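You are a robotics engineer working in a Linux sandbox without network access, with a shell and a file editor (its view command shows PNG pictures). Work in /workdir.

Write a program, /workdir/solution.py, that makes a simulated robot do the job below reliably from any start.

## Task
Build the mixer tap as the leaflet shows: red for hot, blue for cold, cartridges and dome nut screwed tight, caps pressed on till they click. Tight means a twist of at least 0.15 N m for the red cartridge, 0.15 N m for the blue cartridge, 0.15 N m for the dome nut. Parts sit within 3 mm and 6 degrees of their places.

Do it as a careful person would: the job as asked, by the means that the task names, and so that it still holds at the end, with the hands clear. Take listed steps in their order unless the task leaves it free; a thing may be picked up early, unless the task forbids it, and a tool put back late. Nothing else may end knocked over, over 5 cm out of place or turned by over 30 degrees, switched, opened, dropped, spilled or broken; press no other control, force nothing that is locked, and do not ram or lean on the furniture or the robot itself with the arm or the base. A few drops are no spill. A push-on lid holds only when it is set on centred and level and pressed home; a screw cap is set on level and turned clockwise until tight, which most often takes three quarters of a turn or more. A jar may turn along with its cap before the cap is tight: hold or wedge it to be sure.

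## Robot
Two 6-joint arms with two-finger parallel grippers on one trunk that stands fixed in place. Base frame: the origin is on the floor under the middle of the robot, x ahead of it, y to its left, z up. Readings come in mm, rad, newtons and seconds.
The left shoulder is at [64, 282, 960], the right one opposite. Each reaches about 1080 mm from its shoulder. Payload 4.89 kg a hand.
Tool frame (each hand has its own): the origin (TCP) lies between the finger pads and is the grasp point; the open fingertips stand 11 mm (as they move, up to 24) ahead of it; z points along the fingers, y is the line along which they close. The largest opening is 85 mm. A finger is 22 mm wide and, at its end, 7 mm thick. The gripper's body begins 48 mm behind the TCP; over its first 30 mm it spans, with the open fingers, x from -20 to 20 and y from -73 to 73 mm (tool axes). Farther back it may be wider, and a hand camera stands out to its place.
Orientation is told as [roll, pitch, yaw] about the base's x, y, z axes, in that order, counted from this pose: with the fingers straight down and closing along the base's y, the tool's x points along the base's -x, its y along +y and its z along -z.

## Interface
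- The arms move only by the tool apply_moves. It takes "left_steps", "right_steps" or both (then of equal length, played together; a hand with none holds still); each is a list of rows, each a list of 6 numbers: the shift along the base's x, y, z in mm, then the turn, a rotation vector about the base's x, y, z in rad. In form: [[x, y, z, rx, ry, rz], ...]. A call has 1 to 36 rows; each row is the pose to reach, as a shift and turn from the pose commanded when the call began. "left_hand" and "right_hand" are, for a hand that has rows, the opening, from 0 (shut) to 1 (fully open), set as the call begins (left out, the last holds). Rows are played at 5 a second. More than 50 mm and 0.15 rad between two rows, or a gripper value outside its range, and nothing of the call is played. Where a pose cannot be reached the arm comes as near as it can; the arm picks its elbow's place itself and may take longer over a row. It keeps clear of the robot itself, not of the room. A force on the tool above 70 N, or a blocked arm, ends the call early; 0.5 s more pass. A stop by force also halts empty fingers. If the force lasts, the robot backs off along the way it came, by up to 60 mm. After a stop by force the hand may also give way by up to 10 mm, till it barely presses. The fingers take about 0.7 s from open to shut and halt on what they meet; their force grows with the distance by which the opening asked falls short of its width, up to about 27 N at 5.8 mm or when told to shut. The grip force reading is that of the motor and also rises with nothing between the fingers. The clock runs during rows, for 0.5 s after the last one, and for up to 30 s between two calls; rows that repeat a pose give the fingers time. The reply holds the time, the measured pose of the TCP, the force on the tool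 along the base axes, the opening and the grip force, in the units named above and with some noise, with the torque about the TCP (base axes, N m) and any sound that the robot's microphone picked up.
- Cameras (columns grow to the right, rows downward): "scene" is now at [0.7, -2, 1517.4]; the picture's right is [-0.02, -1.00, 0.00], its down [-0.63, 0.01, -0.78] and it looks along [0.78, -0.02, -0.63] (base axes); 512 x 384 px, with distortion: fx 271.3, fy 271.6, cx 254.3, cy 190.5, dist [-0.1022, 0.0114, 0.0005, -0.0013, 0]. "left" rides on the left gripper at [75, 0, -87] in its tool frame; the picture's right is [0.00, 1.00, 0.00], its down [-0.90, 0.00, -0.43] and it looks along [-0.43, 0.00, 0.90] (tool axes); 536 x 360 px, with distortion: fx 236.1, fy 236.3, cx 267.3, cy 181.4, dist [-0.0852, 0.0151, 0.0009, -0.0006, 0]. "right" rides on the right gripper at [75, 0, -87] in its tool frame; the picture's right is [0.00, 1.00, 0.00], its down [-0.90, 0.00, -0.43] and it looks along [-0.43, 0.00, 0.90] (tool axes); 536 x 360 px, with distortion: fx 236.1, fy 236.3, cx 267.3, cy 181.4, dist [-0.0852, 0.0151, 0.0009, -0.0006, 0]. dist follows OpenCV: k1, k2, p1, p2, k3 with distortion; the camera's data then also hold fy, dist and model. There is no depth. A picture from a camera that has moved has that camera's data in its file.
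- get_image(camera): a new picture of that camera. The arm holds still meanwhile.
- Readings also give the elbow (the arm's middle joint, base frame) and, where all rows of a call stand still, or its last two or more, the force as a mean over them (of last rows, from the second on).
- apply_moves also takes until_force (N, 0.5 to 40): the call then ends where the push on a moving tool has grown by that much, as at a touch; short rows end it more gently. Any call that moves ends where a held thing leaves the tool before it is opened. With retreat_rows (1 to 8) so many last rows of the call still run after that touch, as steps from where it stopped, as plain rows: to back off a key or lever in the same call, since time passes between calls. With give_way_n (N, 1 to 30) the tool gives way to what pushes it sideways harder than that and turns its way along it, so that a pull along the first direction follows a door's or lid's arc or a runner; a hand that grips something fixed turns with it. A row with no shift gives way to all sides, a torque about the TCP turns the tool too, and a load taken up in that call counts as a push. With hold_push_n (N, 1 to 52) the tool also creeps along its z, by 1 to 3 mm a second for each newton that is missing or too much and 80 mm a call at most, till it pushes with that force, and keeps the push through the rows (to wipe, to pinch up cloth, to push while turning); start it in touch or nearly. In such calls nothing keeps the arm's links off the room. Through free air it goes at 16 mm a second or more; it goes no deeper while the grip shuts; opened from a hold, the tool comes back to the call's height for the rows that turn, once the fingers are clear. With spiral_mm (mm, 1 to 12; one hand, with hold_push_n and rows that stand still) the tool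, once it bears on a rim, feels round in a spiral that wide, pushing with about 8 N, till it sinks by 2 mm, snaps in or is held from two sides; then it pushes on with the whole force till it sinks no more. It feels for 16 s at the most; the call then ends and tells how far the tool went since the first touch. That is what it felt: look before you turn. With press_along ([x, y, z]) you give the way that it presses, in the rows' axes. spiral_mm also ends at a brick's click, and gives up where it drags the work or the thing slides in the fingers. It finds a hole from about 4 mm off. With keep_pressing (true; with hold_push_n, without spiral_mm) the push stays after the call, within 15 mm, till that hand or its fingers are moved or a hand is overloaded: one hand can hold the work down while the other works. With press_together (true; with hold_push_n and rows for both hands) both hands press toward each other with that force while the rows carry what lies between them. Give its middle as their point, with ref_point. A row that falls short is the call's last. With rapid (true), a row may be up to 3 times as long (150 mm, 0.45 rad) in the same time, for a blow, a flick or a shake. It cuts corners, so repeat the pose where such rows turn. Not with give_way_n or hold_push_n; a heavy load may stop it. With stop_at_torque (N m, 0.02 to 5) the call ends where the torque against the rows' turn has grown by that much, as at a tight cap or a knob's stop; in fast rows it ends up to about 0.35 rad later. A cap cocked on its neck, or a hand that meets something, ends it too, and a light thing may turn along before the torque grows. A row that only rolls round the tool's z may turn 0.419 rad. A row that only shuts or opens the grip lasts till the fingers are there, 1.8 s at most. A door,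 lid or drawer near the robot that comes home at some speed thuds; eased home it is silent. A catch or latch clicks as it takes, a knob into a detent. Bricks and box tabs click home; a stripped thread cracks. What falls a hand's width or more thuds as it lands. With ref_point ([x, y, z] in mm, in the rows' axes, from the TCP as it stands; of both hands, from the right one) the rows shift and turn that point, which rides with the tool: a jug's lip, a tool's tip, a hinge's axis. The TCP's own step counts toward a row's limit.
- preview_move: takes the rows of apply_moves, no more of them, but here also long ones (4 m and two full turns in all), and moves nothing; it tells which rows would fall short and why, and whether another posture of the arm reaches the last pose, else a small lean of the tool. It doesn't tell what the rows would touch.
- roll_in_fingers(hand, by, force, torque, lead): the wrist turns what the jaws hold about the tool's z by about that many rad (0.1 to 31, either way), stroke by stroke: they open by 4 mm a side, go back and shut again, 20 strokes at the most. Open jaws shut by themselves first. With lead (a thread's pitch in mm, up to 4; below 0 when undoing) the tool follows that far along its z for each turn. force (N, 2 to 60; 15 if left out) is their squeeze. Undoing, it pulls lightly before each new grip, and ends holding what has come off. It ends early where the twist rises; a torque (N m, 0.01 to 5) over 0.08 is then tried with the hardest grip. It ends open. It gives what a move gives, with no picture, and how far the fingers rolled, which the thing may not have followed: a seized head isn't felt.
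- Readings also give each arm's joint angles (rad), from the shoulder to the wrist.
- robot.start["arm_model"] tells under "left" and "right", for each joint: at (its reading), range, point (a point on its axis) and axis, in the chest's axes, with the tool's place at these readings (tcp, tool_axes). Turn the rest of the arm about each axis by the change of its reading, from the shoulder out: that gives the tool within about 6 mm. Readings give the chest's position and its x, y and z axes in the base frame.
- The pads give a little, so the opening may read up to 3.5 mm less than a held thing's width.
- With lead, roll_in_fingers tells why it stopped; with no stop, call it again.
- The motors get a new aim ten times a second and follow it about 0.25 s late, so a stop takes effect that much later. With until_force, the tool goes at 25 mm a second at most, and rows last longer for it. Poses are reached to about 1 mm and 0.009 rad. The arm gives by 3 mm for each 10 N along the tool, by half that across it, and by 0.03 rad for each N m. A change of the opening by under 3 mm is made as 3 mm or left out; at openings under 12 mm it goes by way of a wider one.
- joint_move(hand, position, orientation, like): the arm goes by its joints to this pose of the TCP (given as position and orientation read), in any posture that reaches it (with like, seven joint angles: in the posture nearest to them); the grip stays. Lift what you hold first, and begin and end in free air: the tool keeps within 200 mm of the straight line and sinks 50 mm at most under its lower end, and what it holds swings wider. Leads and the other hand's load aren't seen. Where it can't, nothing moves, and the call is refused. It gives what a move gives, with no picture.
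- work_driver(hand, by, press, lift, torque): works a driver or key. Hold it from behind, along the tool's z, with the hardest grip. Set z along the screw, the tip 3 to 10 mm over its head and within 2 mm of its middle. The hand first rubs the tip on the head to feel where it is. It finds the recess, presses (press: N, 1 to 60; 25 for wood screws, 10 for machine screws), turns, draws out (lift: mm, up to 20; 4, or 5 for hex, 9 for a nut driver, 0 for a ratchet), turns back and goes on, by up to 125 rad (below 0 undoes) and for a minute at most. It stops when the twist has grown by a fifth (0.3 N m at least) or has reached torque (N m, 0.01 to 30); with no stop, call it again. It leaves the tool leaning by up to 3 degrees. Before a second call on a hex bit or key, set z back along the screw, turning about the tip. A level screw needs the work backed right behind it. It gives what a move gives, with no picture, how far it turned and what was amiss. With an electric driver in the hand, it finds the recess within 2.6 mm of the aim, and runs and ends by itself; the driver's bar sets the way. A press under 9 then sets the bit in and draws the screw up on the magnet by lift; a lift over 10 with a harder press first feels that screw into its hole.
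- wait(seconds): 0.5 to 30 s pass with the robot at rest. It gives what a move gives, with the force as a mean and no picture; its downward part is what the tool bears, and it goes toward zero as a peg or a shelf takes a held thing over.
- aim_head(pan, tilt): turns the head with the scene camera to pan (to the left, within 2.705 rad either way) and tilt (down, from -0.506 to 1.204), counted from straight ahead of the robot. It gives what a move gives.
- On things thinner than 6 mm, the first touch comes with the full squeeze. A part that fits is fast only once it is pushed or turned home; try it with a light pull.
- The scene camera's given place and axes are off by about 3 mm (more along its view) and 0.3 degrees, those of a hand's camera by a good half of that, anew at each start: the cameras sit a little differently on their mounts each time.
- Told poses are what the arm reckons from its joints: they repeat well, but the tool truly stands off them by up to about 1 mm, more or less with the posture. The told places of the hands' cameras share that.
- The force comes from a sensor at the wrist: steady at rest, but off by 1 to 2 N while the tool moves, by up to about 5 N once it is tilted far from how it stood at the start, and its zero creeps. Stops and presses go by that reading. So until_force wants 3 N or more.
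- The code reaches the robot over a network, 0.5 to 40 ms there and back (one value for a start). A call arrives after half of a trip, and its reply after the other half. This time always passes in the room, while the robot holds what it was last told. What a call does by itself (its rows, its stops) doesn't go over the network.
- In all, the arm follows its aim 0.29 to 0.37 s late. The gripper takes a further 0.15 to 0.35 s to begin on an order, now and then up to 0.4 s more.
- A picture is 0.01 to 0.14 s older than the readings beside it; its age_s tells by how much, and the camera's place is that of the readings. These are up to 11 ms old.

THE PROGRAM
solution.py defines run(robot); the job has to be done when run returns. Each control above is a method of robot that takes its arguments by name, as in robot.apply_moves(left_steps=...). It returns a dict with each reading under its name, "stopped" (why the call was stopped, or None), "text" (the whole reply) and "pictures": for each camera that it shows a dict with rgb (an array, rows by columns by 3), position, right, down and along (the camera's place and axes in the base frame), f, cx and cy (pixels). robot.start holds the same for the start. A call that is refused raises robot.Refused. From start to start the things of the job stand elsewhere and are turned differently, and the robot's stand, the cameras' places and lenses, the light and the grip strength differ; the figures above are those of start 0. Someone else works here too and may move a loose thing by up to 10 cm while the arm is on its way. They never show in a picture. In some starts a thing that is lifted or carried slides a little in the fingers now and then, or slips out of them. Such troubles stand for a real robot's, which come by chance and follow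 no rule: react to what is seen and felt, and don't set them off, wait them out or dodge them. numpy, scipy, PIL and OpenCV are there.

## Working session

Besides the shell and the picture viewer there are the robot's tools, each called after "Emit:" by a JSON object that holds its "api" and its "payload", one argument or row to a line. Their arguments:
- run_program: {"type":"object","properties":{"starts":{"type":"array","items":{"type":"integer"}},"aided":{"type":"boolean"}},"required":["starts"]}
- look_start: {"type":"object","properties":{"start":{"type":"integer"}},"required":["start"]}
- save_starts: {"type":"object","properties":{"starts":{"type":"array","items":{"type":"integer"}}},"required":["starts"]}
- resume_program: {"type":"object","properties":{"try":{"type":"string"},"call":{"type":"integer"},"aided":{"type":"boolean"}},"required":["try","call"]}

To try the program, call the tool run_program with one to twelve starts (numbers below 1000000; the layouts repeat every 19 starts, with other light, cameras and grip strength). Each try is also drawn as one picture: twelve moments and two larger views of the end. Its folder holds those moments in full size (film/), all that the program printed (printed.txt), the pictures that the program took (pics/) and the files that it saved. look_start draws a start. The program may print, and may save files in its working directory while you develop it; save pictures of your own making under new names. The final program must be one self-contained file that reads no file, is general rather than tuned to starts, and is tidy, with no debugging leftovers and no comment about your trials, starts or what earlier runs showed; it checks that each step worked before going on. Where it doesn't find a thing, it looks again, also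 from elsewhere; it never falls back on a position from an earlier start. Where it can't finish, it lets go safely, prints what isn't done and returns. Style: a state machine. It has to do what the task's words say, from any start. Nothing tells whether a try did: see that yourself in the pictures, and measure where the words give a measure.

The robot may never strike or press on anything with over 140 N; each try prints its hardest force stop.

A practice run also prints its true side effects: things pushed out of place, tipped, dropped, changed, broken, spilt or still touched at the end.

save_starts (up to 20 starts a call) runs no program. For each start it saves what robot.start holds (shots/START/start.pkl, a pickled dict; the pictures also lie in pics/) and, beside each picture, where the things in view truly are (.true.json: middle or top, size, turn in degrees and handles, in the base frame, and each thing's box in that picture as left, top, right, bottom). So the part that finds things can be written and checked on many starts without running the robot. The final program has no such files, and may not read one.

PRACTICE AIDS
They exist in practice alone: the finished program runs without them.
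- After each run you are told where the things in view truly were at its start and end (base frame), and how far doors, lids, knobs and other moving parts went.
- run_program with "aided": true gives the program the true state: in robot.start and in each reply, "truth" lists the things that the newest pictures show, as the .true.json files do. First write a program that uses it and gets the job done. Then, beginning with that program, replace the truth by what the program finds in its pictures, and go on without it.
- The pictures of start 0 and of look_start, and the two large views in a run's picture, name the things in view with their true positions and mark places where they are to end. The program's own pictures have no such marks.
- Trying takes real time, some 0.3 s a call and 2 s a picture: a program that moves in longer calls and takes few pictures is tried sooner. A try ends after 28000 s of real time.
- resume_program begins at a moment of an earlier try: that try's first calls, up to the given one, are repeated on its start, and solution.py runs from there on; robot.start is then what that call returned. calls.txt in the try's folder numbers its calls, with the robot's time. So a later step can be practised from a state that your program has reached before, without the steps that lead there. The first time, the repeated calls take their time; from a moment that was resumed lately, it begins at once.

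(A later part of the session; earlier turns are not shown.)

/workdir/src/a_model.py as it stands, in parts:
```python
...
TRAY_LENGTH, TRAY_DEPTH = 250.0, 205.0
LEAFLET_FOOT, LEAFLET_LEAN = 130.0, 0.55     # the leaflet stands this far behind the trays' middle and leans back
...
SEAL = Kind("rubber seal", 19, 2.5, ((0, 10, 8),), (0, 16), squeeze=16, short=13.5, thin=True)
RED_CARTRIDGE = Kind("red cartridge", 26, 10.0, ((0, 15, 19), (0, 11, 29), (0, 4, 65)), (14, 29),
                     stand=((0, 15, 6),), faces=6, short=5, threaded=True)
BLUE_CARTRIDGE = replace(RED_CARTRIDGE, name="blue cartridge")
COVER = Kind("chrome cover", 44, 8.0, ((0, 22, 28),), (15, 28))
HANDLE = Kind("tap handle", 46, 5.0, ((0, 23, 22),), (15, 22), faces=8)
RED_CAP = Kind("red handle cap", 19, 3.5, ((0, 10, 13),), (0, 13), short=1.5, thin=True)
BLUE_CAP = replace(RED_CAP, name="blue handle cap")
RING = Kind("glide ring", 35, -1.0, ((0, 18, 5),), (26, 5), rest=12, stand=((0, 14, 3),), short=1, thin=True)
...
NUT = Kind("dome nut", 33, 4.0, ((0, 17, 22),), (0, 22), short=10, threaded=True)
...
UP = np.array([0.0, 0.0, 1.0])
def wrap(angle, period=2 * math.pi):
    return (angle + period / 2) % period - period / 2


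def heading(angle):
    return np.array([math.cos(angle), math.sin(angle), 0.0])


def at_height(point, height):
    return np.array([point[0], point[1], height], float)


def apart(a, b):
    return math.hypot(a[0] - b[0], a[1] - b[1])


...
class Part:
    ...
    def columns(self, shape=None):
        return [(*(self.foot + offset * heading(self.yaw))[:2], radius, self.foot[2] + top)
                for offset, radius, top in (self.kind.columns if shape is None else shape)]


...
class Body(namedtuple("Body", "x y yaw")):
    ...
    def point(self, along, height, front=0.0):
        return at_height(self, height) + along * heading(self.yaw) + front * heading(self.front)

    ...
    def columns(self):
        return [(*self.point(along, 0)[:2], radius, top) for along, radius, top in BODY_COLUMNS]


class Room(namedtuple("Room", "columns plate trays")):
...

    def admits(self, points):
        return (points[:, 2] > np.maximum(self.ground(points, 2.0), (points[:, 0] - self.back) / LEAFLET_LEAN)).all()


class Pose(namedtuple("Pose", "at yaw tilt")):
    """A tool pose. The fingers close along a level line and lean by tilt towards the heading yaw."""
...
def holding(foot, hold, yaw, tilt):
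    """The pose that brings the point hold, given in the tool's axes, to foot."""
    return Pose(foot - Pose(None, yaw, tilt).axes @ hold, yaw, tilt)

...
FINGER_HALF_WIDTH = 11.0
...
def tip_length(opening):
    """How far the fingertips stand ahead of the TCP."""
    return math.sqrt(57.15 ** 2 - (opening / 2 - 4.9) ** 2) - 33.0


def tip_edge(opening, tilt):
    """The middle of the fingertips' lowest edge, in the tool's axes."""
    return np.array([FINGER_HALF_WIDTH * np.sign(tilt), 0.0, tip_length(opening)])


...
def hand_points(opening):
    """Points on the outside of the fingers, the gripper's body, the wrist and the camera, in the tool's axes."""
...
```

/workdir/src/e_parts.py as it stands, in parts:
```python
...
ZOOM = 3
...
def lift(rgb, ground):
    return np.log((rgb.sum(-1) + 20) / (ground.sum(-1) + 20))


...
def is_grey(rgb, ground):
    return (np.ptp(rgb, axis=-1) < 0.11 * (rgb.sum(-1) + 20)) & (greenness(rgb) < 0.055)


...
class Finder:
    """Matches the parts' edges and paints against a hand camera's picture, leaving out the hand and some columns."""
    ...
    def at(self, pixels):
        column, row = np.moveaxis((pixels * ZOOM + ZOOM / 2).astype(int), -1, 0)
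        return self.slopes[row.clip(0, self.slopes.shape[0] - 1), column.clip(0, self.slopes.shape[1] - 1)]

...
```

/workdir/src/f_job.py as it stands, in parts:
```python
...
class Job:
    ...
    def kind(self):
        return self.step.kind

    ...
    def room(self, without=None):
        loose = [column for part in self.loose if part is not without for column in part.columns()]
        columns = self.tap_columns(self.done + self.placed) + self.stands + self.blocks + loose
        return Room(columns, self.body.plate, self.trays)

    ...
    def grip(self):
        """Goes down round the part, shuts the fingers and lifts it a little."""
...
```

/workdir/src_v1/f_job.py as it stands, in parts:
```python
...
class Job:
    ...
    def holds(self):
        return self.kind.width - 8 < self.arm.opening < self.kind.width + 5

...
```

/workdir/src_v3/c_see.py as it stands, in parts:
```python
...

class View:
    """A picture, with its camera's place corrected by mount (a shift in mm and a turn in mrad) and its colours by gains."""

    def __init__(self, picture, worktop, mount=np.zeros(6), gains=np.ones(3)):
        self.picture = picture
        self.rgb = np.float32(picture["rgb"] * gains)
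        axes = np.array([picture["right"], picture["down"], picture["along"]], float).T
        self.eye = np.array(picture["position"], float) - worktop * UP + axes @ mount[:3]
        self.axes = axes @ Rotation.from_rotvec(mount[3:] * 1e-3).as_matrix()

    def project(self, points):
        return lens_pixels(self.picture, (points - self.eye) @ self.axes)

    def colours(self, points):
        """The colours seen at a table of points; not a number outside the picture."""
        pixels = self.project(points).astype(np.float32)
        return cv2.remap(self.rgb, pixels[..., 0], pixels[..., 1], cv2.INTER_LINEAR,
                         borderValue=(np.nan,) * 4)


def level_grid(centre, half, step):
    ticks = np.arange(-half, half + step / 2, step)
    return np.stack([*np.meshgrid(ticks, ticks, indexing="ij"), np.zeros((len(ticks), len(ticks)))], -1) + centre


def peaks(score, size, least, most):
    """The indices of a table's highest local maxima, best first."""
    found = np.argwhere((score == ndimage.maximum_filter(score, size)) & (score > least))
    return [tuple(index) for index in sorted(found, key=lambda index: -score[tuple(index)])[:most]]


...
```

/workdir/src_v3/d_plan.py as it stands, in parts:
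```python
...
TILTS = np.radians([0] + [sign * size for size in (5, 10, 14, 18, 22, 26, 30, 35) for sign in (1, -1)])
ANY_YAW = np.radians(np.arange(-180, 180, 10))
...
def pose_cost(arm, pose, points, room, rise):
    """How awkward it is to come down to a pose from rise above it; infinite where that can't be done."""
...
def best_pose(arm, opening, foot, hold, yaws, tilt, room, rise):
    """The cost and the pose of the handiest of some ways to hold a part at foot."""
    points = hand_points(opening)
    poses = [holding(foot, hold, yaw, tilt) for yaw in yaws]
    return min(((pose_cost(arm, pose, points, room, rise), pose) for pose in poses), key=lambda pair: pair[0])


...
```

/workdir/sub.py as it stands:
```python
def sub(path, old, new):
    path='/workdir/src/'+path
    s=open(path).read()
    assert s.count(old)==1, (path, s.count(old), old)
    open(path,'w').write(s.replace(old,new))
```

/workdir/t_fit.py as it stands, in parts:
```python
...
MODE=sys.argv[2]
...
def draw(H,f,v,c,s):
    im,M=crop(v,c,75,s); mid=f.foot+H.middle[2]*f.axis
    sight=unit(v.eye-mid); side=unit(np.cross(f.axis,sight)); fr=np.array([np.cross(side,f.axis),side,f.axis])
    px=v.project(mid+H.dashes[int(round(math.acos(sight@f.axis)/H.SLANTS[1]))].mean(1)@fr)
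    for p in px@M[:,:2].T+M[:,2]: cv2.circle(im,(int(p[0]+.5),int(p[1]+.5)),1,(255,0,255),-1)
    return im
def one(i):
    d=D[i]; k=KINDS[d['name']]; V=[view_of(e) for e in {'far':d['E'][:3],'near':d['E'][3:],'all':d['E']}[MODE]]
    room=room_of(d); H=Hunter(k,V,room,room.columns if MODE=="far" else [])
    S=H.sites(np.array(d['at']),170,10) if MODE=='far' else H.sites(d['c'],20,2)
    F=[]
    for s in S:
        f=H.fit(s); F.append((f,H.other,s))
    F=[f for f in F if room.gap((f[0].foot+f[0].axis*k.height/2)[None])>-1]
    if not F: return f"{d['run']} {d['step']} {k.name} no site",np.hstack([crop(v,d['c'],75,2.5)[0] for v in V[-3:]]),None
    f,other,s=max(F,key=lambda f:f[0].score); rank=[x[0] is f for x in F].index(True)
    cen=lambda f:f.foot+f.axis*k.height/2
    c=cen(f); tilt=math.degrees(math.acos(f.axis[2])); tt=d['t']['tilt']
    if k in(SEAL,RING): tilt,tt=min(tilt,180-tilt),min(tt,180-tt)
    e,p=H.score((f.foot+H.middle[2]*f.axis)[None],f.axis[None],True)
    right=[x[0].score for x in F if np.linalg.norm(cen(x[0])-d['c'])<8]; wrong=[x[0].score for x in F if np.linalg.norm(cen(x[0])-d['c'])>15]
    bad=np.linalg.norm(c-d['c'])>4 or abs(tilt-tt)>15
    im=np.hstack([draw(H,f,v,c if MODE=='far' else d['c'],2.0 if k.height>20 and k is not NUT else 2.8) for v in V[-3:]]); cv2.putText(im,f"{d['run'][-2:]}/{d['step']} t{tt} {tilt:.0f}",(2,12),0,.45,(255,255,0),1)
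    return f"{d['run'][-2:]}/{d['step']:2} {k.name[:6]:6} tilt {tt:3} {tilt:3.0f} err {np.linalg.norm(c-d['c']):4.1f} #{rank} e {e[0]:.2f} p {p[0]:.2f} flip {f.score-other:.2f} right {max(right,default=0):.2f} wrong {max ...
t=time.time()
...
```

View /workdir/pics/t.png

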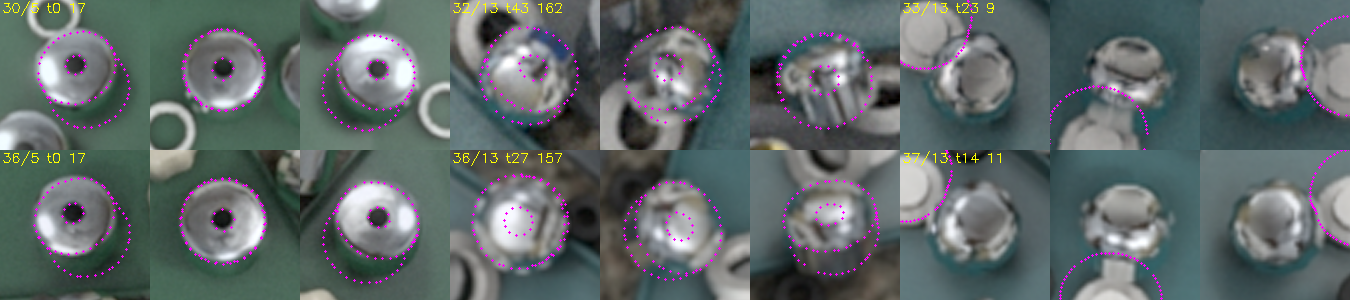

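```bash
cd /workdir; cat > src/e_tumbled.py <<'E'

# ---------------------------------------------------------------- finding a part that has fallen


def is_bright(rgb, ground):
    return is_grey(rgb, ground) & (lift(rgb, ground) > 0.1)


class Shape(namedtuple("Shape", "contour paint painted waist least")):
    """A part as a turned shape.

    Its contour of (radius, height) runs from the hole in its foot to that in its top. Painted and waist are the
    heights between which it has its paint and can be gripped; least is the least score of a match.
    """

    @property
    def middle(self):
        return np.mean(self.painted)

    def radius(self, height):
        radii, heights = np.array(self.contour)[1:-1].T
        return np.interp(height, heights, radii)

    def underside(self, axes):
        """How far it reaches down from its middle, for each of some ways that its axis points."""
        radii, heights = np.array(self.contour).T
        return (np.hypot(axes[:, :1], axes[:, 1:2]) * radii - axes[:, 2:] * (heights - self.middle)).max(1)

    def depth(self, axes):
        """How far its surface lies straight under its middle."""
        return 1 / np.maximum(np.hypot(axes[:, 0], axes[:, 1]) / self.radius(self.middle), abs(axes[:, 2]) / self.middle)


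CARTRIDGE_CONTOUR = ((0, 0), (10, 0), (10, 10.5), (14, 10.5), (14, 19), (10.6, 19), (10.6, 28), (4, 28), (4, 65), (0, 65))
CAP_CONTOUR = ((4.7, 0), (9.5, 0), (9.6, 11.2), (0, 13))
SHAPES = {
    SEAL: Shape(((4.3, 0), (9.4, 0.7), (9.4, 7.3), (4.3, 8)), is_black, (0, 8), (2, 6), 0.3),
    RED_CARTRIDGE: Shape(CARTRIDGE_CONTOUR, is_red, (19.5, 28), (11, 18), 0.28),
    BLUE_CARTRIDGE: Shape(CARTRIDGE_CONTOUR, is_blue, (19.5, 28), (11, 18), 0.28),
    COVER: Shape(((16.5, 0), (22, 0), (19.8, 26.5), (5.2, 28)), is_bright, (0, 28), (2, 16), 0.24),
    HANDLE: Shape(((6, 0), (18, 0), (23.3, 10.7), (21, 20.7), (4.7, 22.2)), is_cream, (0, 22), (9, 13), 0.3),
    RED_CAP: Shape(CAP_CONTOUR, is_red, (0, 13), (1, 10), 0.33),
    BLUE_CAP: Shape(CAP_CONTOUR, is_blue, (0, 13), (1, 10), 0.33),
    RING: Shape(((10.6, 0), (17.8, 0), (17.8, 5), (10.6, 5)), is_white, (0, 5), (1, 4), 0.45),
    NUT: Shape(((5, 0), (16.3, 0), (16.3, 11), (14.3, 14.8), (12.8, 17.7), (8, 22), (0, 22)), is_bright, (0, 22), (1, 10), 0.24),
}
SLANTS = np.radians(np.arange(0, 181, 3))

# A part in any attitude; its axis points from its foot to its top.
Fallen = namedtuple("Fallen", "score middle axis")


def unit(vectors):
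    return vectors / (np.linalg.norm(vectors, axis=-1, keepdims=True) + 1e-9)


def evenly(items, weights, count):
    """So many of some items, picked at even steps of their summed weights."""
    sums = np.cumsum(weights)
    return items[np.searchsorted(sums, (np.arange(count) + 0.5) / count * sums[-1])]


def aspect(shape, slant):
    """What a shape shows to an eye that is slanted from its axis towards x.

    Gives dashes along its edges and spots of its paint, both from its middle, and the edges' whole length.
    """
    eye, corners = np.array([math.sin(slant), 0.0, math.cos(slant)]), np.array(shape.contour, float)
    runs = [np.linspace(a, b, math.ceil(math.dist(a, b)), endpoint=False) for a, b in zip(corners, corners[1:])]
    contour = np.vstack([*runs, corners[-1]])
    net = contour[:, None, :1] * np.array([heading(a) for a in np.linspace(0, 2 * math.pi, 73)]) + contour[:, None, 1:] * UP
    knots, upward = net[:-1, :-1], net[1:, :-1]
    facing = np.cross(net[:-1, 1:] - upward, net[1:, 1:] - knots) @ eye
    front, creased = np.pad(facing > 0, ((1, 1), (0, 0))), (contour[:, None] == corners).all(-1).any(-1)
    dashes = np.vstack([np.stack([net[:, :-1], net[:, 1:]], -2)[creased[:, None] & (front[1:] | front[:-1])],
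                        np.stack([knots, upward], -2)[(facing > 0) != np.roll(facing > 0, 1, axis=1)]])

    def in_sight(points):
        x, y, z = np.moveaxis(points[..., None, :] + np.arange(2, 60, 2)[:, None] * eye, -1, 0)
        return (np.hypot(x, y) > np.interp(z, corners[1:-1, 1], corners[1:-1, 0], 0, 0) - 0.8).all(-1)

    lengths = np.linalg.norm(np.cross(dashes[:, 1] - dashes[:, 0], eye), axis=-1) * in_sight(dashes.mean(1))
    areas = facing.clip(0) * ((abs(knots[..., 2] - shape.middle) <= np.ptp(shape.painted) / 2) * in_sight(knots) + 1e-9)
    return (evenly(dashes, lengths, 72) - shape.middle * UP, evenly(knots.reshape(-1, 3), areas.ravel(), 20) - shape.middle * UP,
            lengths.sum())


class Hunter:
    """Finds one kind of part, in any attitude, in several pictures of one spot. It leaves out some known columns."""

    def __init__(self, kind, views, room, known):
        self.shape, self.room = SHAPES[kind], room
        self.radius = self.shape.radius(self.shape.middle)
        self.dashes, self.spots, self.lengths = map(np.array, zip(*(aspect(self.shape, slant) for slant in SLANTS)))
        self.finders = [Finder(view, 0, [(x, y, radius + 1.5, top) for x, y, radius, top in known]) for view in views]
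        self.paints = [self.paint_map(finder) for finder in self.finders]
        self.random = np.random.default_rng(0)

    def blurred(self, picture, view, radii):
        return cv2.GaussianBlur(picture, (0, 0), radii * self.radius * view.picture["f"] / view.eye[2])

    def paint_map(self, finder):
        """Where a picture has the part's colour, unless all around has it too."""
        rgb = finder.view.rgb
        ground = np.float32(cv2.medianBlur(np.uint8(rgb.clip(0, 255)), 75))
        paint = self.shape.paint(rgb, ground) * finder.slopes[1::ZOOM, 1::ZOOM, 3]
        return paint - self.blurred(paint, finder.view, 2.0)

    def score(self, middles, axes):
        """How well the part matches in each of some poses. One that sinks into something scores low."""
        scores = []
        for finder, paint in zip(self.finders, self.paints):
            sight = unit(finder.view.eye - middles)
            side = unit(np.cross(axes, sight))
            frames = np.stack([np.cross(side, axes), side, axes], 1)
            slants = np.round(np.arccos((sight * axes).sum(1).clip(-1, 1)) / SLANTS[1]).astype(int)
            ends = finder.view.project(middles[:, None] + self.dashes[slants].reshape(len(axes), -1, 3) @ frames)
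            agreement = finder.agreement((ends[:, ::2] + ends[:, 1::2]) / 2, ends[:, ::2] - ends[:, 1::2], 0.25)
            painted = sampled(paint, finder.view.project(middles[:, None] + self.spots[slants] @ frames), 0.0)
            scores.append(0.08 + (agreement - 0.08) * self.lengths[slants] / self.lengths.mean() + 0.25 * painted.mean(1))
        sunk = self.room.skyline(middles) + self.shape.depth(axes) - 2 - middles[:, 2]
        return np.mean(scores, axis=0) + 0.005 * axes[:, 2] - 0.1 * sunk.clip(0) - ~self.room.holds(middles, 0.6 * self.radius)

    def anneal(self, middles, axes, spread):
        """The best pose that is bred from some, by ever smaller random steps."""
        scores = self.score(middles, axes)
        while spread > 0.15:
            best = np.argsort(-scores)[:math.ceil(8 * spread)]
            parents = self.random.choice(best, 400)
            steps = self.random.normal(size=(2, 400, 3)) * self.random.uniform(0, spread, (2, 400, 1))
            bred = middles[parents] + steps[0], unit(axes[parents] + steps[1] / 10)
            middles, axes = np.vstack([middles[best], bred[0]]), np.vstack([axes[best], bred[1]])
            scores, spread = np.r_[scores[best], self.score(*bred)], 0.8 * spread
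        return Fallen(scores.max(), middles[scores.argmax()], axes[scores.argmax()])

    def fit(self, site):
        """The best match near a point. Many of the first guesses stand on end or rest on the ground."""
        index = np.arange(4000)
        axes = unit(self.random.normal(size=(len(index), 3)) * np.where(index[:, None] % 3, 1, UP))
        middles = site + self.random.normal(size=(len(index), 3)) * 0.3 * self.radius
        middles[:, 2] = np.where(index % 2, self.room.ground(middles) + self.shape.underside(axes),
                                 np.maximum(middles[:, 2], self.room.skyline(middles) + self.shape.depth(axes)))
        match = self.anneal(middles, axes, 4.0)
        flipped = self.anneal(match.middle + 2 * self.random.normal(size=(400, 3)), np.tile(-match.axis, (400, 1)), 2.0)
        return max(match, flipped, key=lambda fallen: fallen.score)

    def sites(self, centre):
        """The points around centre at which the part could rest and all pictures show much of its paint."""
        grid, heights, shares = level_grid(at_height(centre, 0), 170, 3.0), np.arange(4, 130, 4)[:, None, None], []
        for finder, paint in zip(self.finders, self.paints):
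            blurred = self.blurred(paint, finder.view, 0.6)
            shares.append([sampled(blurred, finder.view.project(grid + height * UP), 0.0) for height in heights])
        skyline = self.room.skyline(grid)
        resting = ((heights > skyline + min(self.radius, self.shape.middle) - 3) & self.room.holds(grid, 0.7 * self.radius)
                   & (heights < ndimage.maximum_filter(skyline, int(self.radius / 2)) + 1.4 * self.radius + 8))
        sites = []
        for layer, row, column in peaks((np.mean(shares, axis=0) + np.min(shares, axis=0)) * resting, 3, 0.1, 300):
            site = at_height(grid[row, column], heights.flat[layer])
            if all(math.dist(site, other) > self.radius for other in sites):
                sites.append(site)
        return sites[:10]

    def matches(self, centre):
        """The matches around centre that are worth a closer look, best first."""
        found = [fallen for fallen in map(self.fit, self.sites(centre)) if fallen.score > 0.85 * self.shape.least]
        return sorted(found, key=lambda fallen: -fallen.score)

# ---------------------------------------------------------------- standing a part up again


STEEPEST_TILT = math.radians(-60)
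PAD_SPOTS = [(across, depth) for across in range(-12, 13, 3) for depth in range(0, 13, 2)]

# A way to take a fallen part by its waist, which then lies at hold in the tool's axes, and the pose that sets it down.
Righting = namedtuple("Righting", "arm pose hold opening placing")


def fallen_grips(kind, fallen):
    """The ways to take a fallen part across its axis, each with the tilt that stands it up best, cheapest first."""
    shape, grips = SHAPES[kind], []
    waist = (np.linspace(*shape.waist, 9) - np.mean(shape.waist))[:, None] * fallen.axis
    totter = 0.6 * math.atan2(shape.contour[1][0], shape.middle)
    for yaw in ANY_YAW:
        skew = abs(fallen.axis @ heading(yaw + math.pi / 2))
        lean = wrap(math.atan2(fallen.axis @ heading(yaw), fallen.axis[2]), math.pi if kind in (SEAL, RING) else 2 * math.pi)
        for tilt in TILTS if skew < 0.2 else ():
            ends = [(abs(wrap(lean + tilt - end, math.pi if kind in (SEAL, RING) else 2 * math.pi)), end)
                    for end in np.arange(STEEPEST_TILT, TILTS.max(), 0.05)]
            left, end = min(ends, key=lambda pair: 10 * (pair[0] / totter) ** 2 + 3 * pair[1] ** 2)
            line = waist @ Pose(None, yaw, tilt).axes
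            standing = unit(line[-1:] @ Pose(None, 0.0, end).axes.T)
            floor = (np.mean(shape.waist) - shape.middle) * standing[0, 2] + shape.underside(standing)[0]
            for across, depth in PAD_SPOTS:
                inside = np.minimum(FINGER_HALF_WIDTH - abs(across + line[:, 0]), depth - line[:, 2])
                hold = np.array([across, 0.0, tip_length(kind.width) - depth])
                fall = max(0.0, 0.5 - floor + (hold - tip_edge(kind.width, end)) @ Pose(None, 0.0, end).axes[2])
                if np.median(inside) >= 2 and fall < 6:
                    cost = (min(10 * (left / totter) ** 2, 20 + 20 * left) + 3 * end ** 2 + 5 * tilt ** 2 + 20 * skew
                            + fall - 1.5 * inside.clip(-2, 5).mean())
                    grips.append((cost, yaw, tilt, hold, end, floor + fall))
    return sorted(grips, key=lambda grip: grip[0])


def setting_pose(arm, kind, hold, tilt, height, room):
    """The pose that sets a held part down on the clearest spot near a tray's front; None where there is none.

    A hand that leans far points away from the robot, so that its wrist hangs out over the worktop's edge.
    """
    spots = [tray.at + along * heading(tray.yaw) + across * heading(tray.yaw + math.pi / 2)
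             for tray in room.trays for along in range(-90, 91, 15) for across in range(65, -16, -16)]
    gaps = [min(room.gap(spot[None]), TRAY_DEPTH / 2 + spot[0] - room.back + LEAFLET_FOOT, 30 + kind.width / 2) for spot in spots]
    yaws = ANY_YAW[np.cos(ANY_YAW) < -0.8] if tilt < TILTS.min() else ANY_YAW[::3]
    for gap, spot in sorted(zip(gaps, spots), key=lambda pair: -pair[0]):
        if gap > kind.width / 2 + 10:
            cost, pose = best_pose(arm, kind.opening, spot + height * UP, hold, yaws, tilt, room, 170.0)
            if cost < math.inf:
                return pose
    return None


def plan_righting(arms, kind, fallen, room):
    """How to take a fallen part and to set it down upright, or as nearly so as one turn of the wrist allows."""
    shape, best, bound = SHAPES[kind], None, math.inf
    waist = fallen.middle + (np.mean(shape.waist) - shape.middle) * fallen.axis
    hands = [(kind.width + slack, hand_points(kind.width + slack), cost) for slack, cost in ((16, 0), (9, 5))]
    options = []
    for cost, yaw, tilt, hold, end, height in fallen_grips(kind, fallen):
        if cost > bound:
            break
        pose = holding(waist, hold, yaw, tilt)
        for arm in arms:
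            for opening, points, extra in hands:
                total = cost + extra + pose_cost(arm, pose, points, room, 100.0)
                if total < math.inf:
                    options.append((total, arm, pose, hold, opening, end, height))
                    bound = min(bound, total + 10)
    for _, arm, pose, hold, opening, end, height in sorted(options, key=lambda option: option[0])[:200:5]:
        placing = setting_pose(arm, kind, hold, end, height, room)
        if placing is not None:
            return Righting(arm, pose, hold, opening, placing)
    return None
E
python - <<'E'
from sub import sub
sub('c_see.py','''class View:''','''def sampled(picture, pixels, outside):
    """A picture's values at a table of pixels."""
    return cv2.remap(picture, *np.moveaxis(np.float32(pixels), -1, 0), cv2.INTER_LINEAR, borderValue=(outside,) * 4)


class View:''')
sub('c_see.py','''        pixels = self.project(points).astype(np.float32)
        return cv2.remap(self.rgb, pixels[..., 0], pixels[..., 1], cv2.INTER_LINEAR,
                         borderValue=(np.nan,) * 4)
''','''        return sampled(self.rgb, self.project(points), np.nan)
''')
sub('a_model.py','''    def admits(self, points):''','''    def holds(self, points, margin):
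        """Whether some points lie on the stretch of worktop that the job takes up, and this far from the leaflet."""
        sides = [slab.at[1] for slab in (self.plate, *self.trays)]
        return ((points[..., 0] < self.back - margin) & (points[..., 0] > self.back - LEAFLET_FOOT - TRAY_DEPTH / 2 - 20)
                & (abs(points[..., 1] - (max(sides) + min(sides)) / 2) < (np.ptp(sides) + TRAY_LENGTH) / 2))

    def admits(self, points):''')
E
python - <<'E'
s=open('/workdir/t_fit.py').read()
s=s.replace("mid=f.foot+H.middle[2]*f.axis","mid=f.middle").replace('H.SLANTS','SLANTS')
s=s.replace("S=H.sites(np.array(d['at']),170,10) if MODE=='far' else H.sites(d['c'],20,2)","S=H.sites(np.array(d['at'])) if MODE=='far' else [d['c']+[2,-2,2]]")
s=s.replace("F.append((f,H.other,s))","F.append((f,0,s))").replace("    F=[f for f in F if room.gap((f[0].foot+f[0].axis*k.height/2)[None])>-1]\n","")
s=s.replace("cen=lambda f:f.foot+f.axis*k.height/2","cen=lambda f:f.middle+f.axis*(k.height/2-H.shape.middle)")
s=s.replace("    e,p=H.score((f.foot+H.middle[2]*f.axis)[None],f.axis[None],True)\n","").replace("e {e[0]:.2f} p {p[0]:.2f} flip {f.score-other:.2f} ","").replace("f.foot,f.axis,bad","f.middle,f.axis,bad")
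s=s.replace('room.columns if MODE=="far" else []','room.columns if MODE=="far" else [c for c in room.columns if c[3]>d["c"][2] or apart(c,d["c"])>c[2]+k.width/2]')
open('/workdir/t_fit.py','w').write(s)
E
export OMP_NUM_THREADS=1 OPENBLAS_NUM_THREADS=1; python t_fit.py "nut" far v;  python t_fit.py "a,e,i" near
```

```text
32/13 dome n tilt  43  20 err  2.4 #2 right 0.35 wrong 0.29 fell 51 BAD
33/13 dome n tilt  23   6 err  5.0 #0 right 0.38 wrong 0.29 fell 47 BAD
34/13 dome n tilt   0  68 err 112.8 #0 right 0.00 wrong 0.32 fell 26 BAD
35/13 dome n tilt 180  17 err 14.6 #0 right 0.00 wrong 0.26 fell 37 BAD
36/13 dome n tilt  27  11 err  4.0 #0 right 0.32 wrong 0.30 fell 15 BAD
37/13 dome n tilt  14   4 err  4.5 #0 right 0.38 wrong 0.26 fell 16 BAD
bad 6 of 6 14 s
36/ 4 chrome tilt 125 105 err  6.8 #0 right 0.28 wrong 0.00 fell 61 BAD
36/ 5 chrome tilt   0  16 err  2.8 #0 right 0.51 wrong 0.00 fell 23 BAD
32/13 dome n tilt  43  16 err  4.8 #0 right 0.32 wrong 0.00 fell 51 BAD
35/13 dome n tilt 180   3 err 11.8 #0 right 0.00 wrong 0.00 fell 37 BAD
36/13 dome n tilt  27   7 err  3.6 #0 right 0.31 wrong 0.00 fell 15 BAD
37/13 dome n tilt  14   5 err  5.5 #0 right 0.37 wrong 0.00 fell 16 BAD
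33/12 glide  tilt  28  31 err  4.3 #0 right 0.64 wrong 0.00 fell 42 BAD
34/12 glide  tilt  17  14 err 11.0 #0 right 0.00 wrong 0.00 fell 78 BAD
35/10 glide  tilt  37  24 err  4.6 #0 right 0.54 wrong 0.00 fell 31 BAD
36/ 0 rubber tilt  90  74 err 25.6 #0 right 0.00 wrong 0.03 fell 46 BAD
32/ 6 tap ha tilt 151  18 err  1.5 #0 right 0.45 wrong 0.00 fell 62 BAD
bad 11 of 67 39 s
```

```bash
cd /workdir; ls; wc -l src/*.py; cat build.sh
```

```text
__pycache__
ba.py
ba2.py
build.sh
chk.py
core.py
cstat.py
dr.py
ds.py
exp_head.py
fits.pkl
fits_far.pkl
fits_near.pkl
geo.py
h.py
hook_drop.py
hook_spout.py
ld.py
lg.py
lib0.py
mos.py
pics
pj.py
plan19.py
reach.py
rect.py
rims.py
runs
shots
slides.py
solution.py
src
src_v1
src_v2
src_v3
start0
sub.py
sum.py
t_bore.py
t_close.py
t_coarse.py
t_drops.py
t_fine.py
t_fit.py
t_hand.py
t_mask.py
t_parts.py
t_sites.py
t_tune.py
tr8.py
  271 src/a_model.py
  180 src/b_arm.py
  184 src/c_see.py
  130 src/d_plan.py
  229 src/e_parts.py
  241 src/e_tumbled.py
  565 src/f_job.py
   68 src/z_dev.py
 1868 total
#!/bin/bash
# build.sh final | dev [FIRST] [hookfile]
cd /workdir/src
if [ "$1" = final ]; then cat [a-y]_*.py > ../solution.py
else (cat [a-y]_*.py; echo "CALL0 = 0; FIRST = ${2:-0}"; cat z_dev.py; [ -n "$3" ] && cat ../$3) > ../solution.py; fi
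python -m py_compile ../solution.py
```

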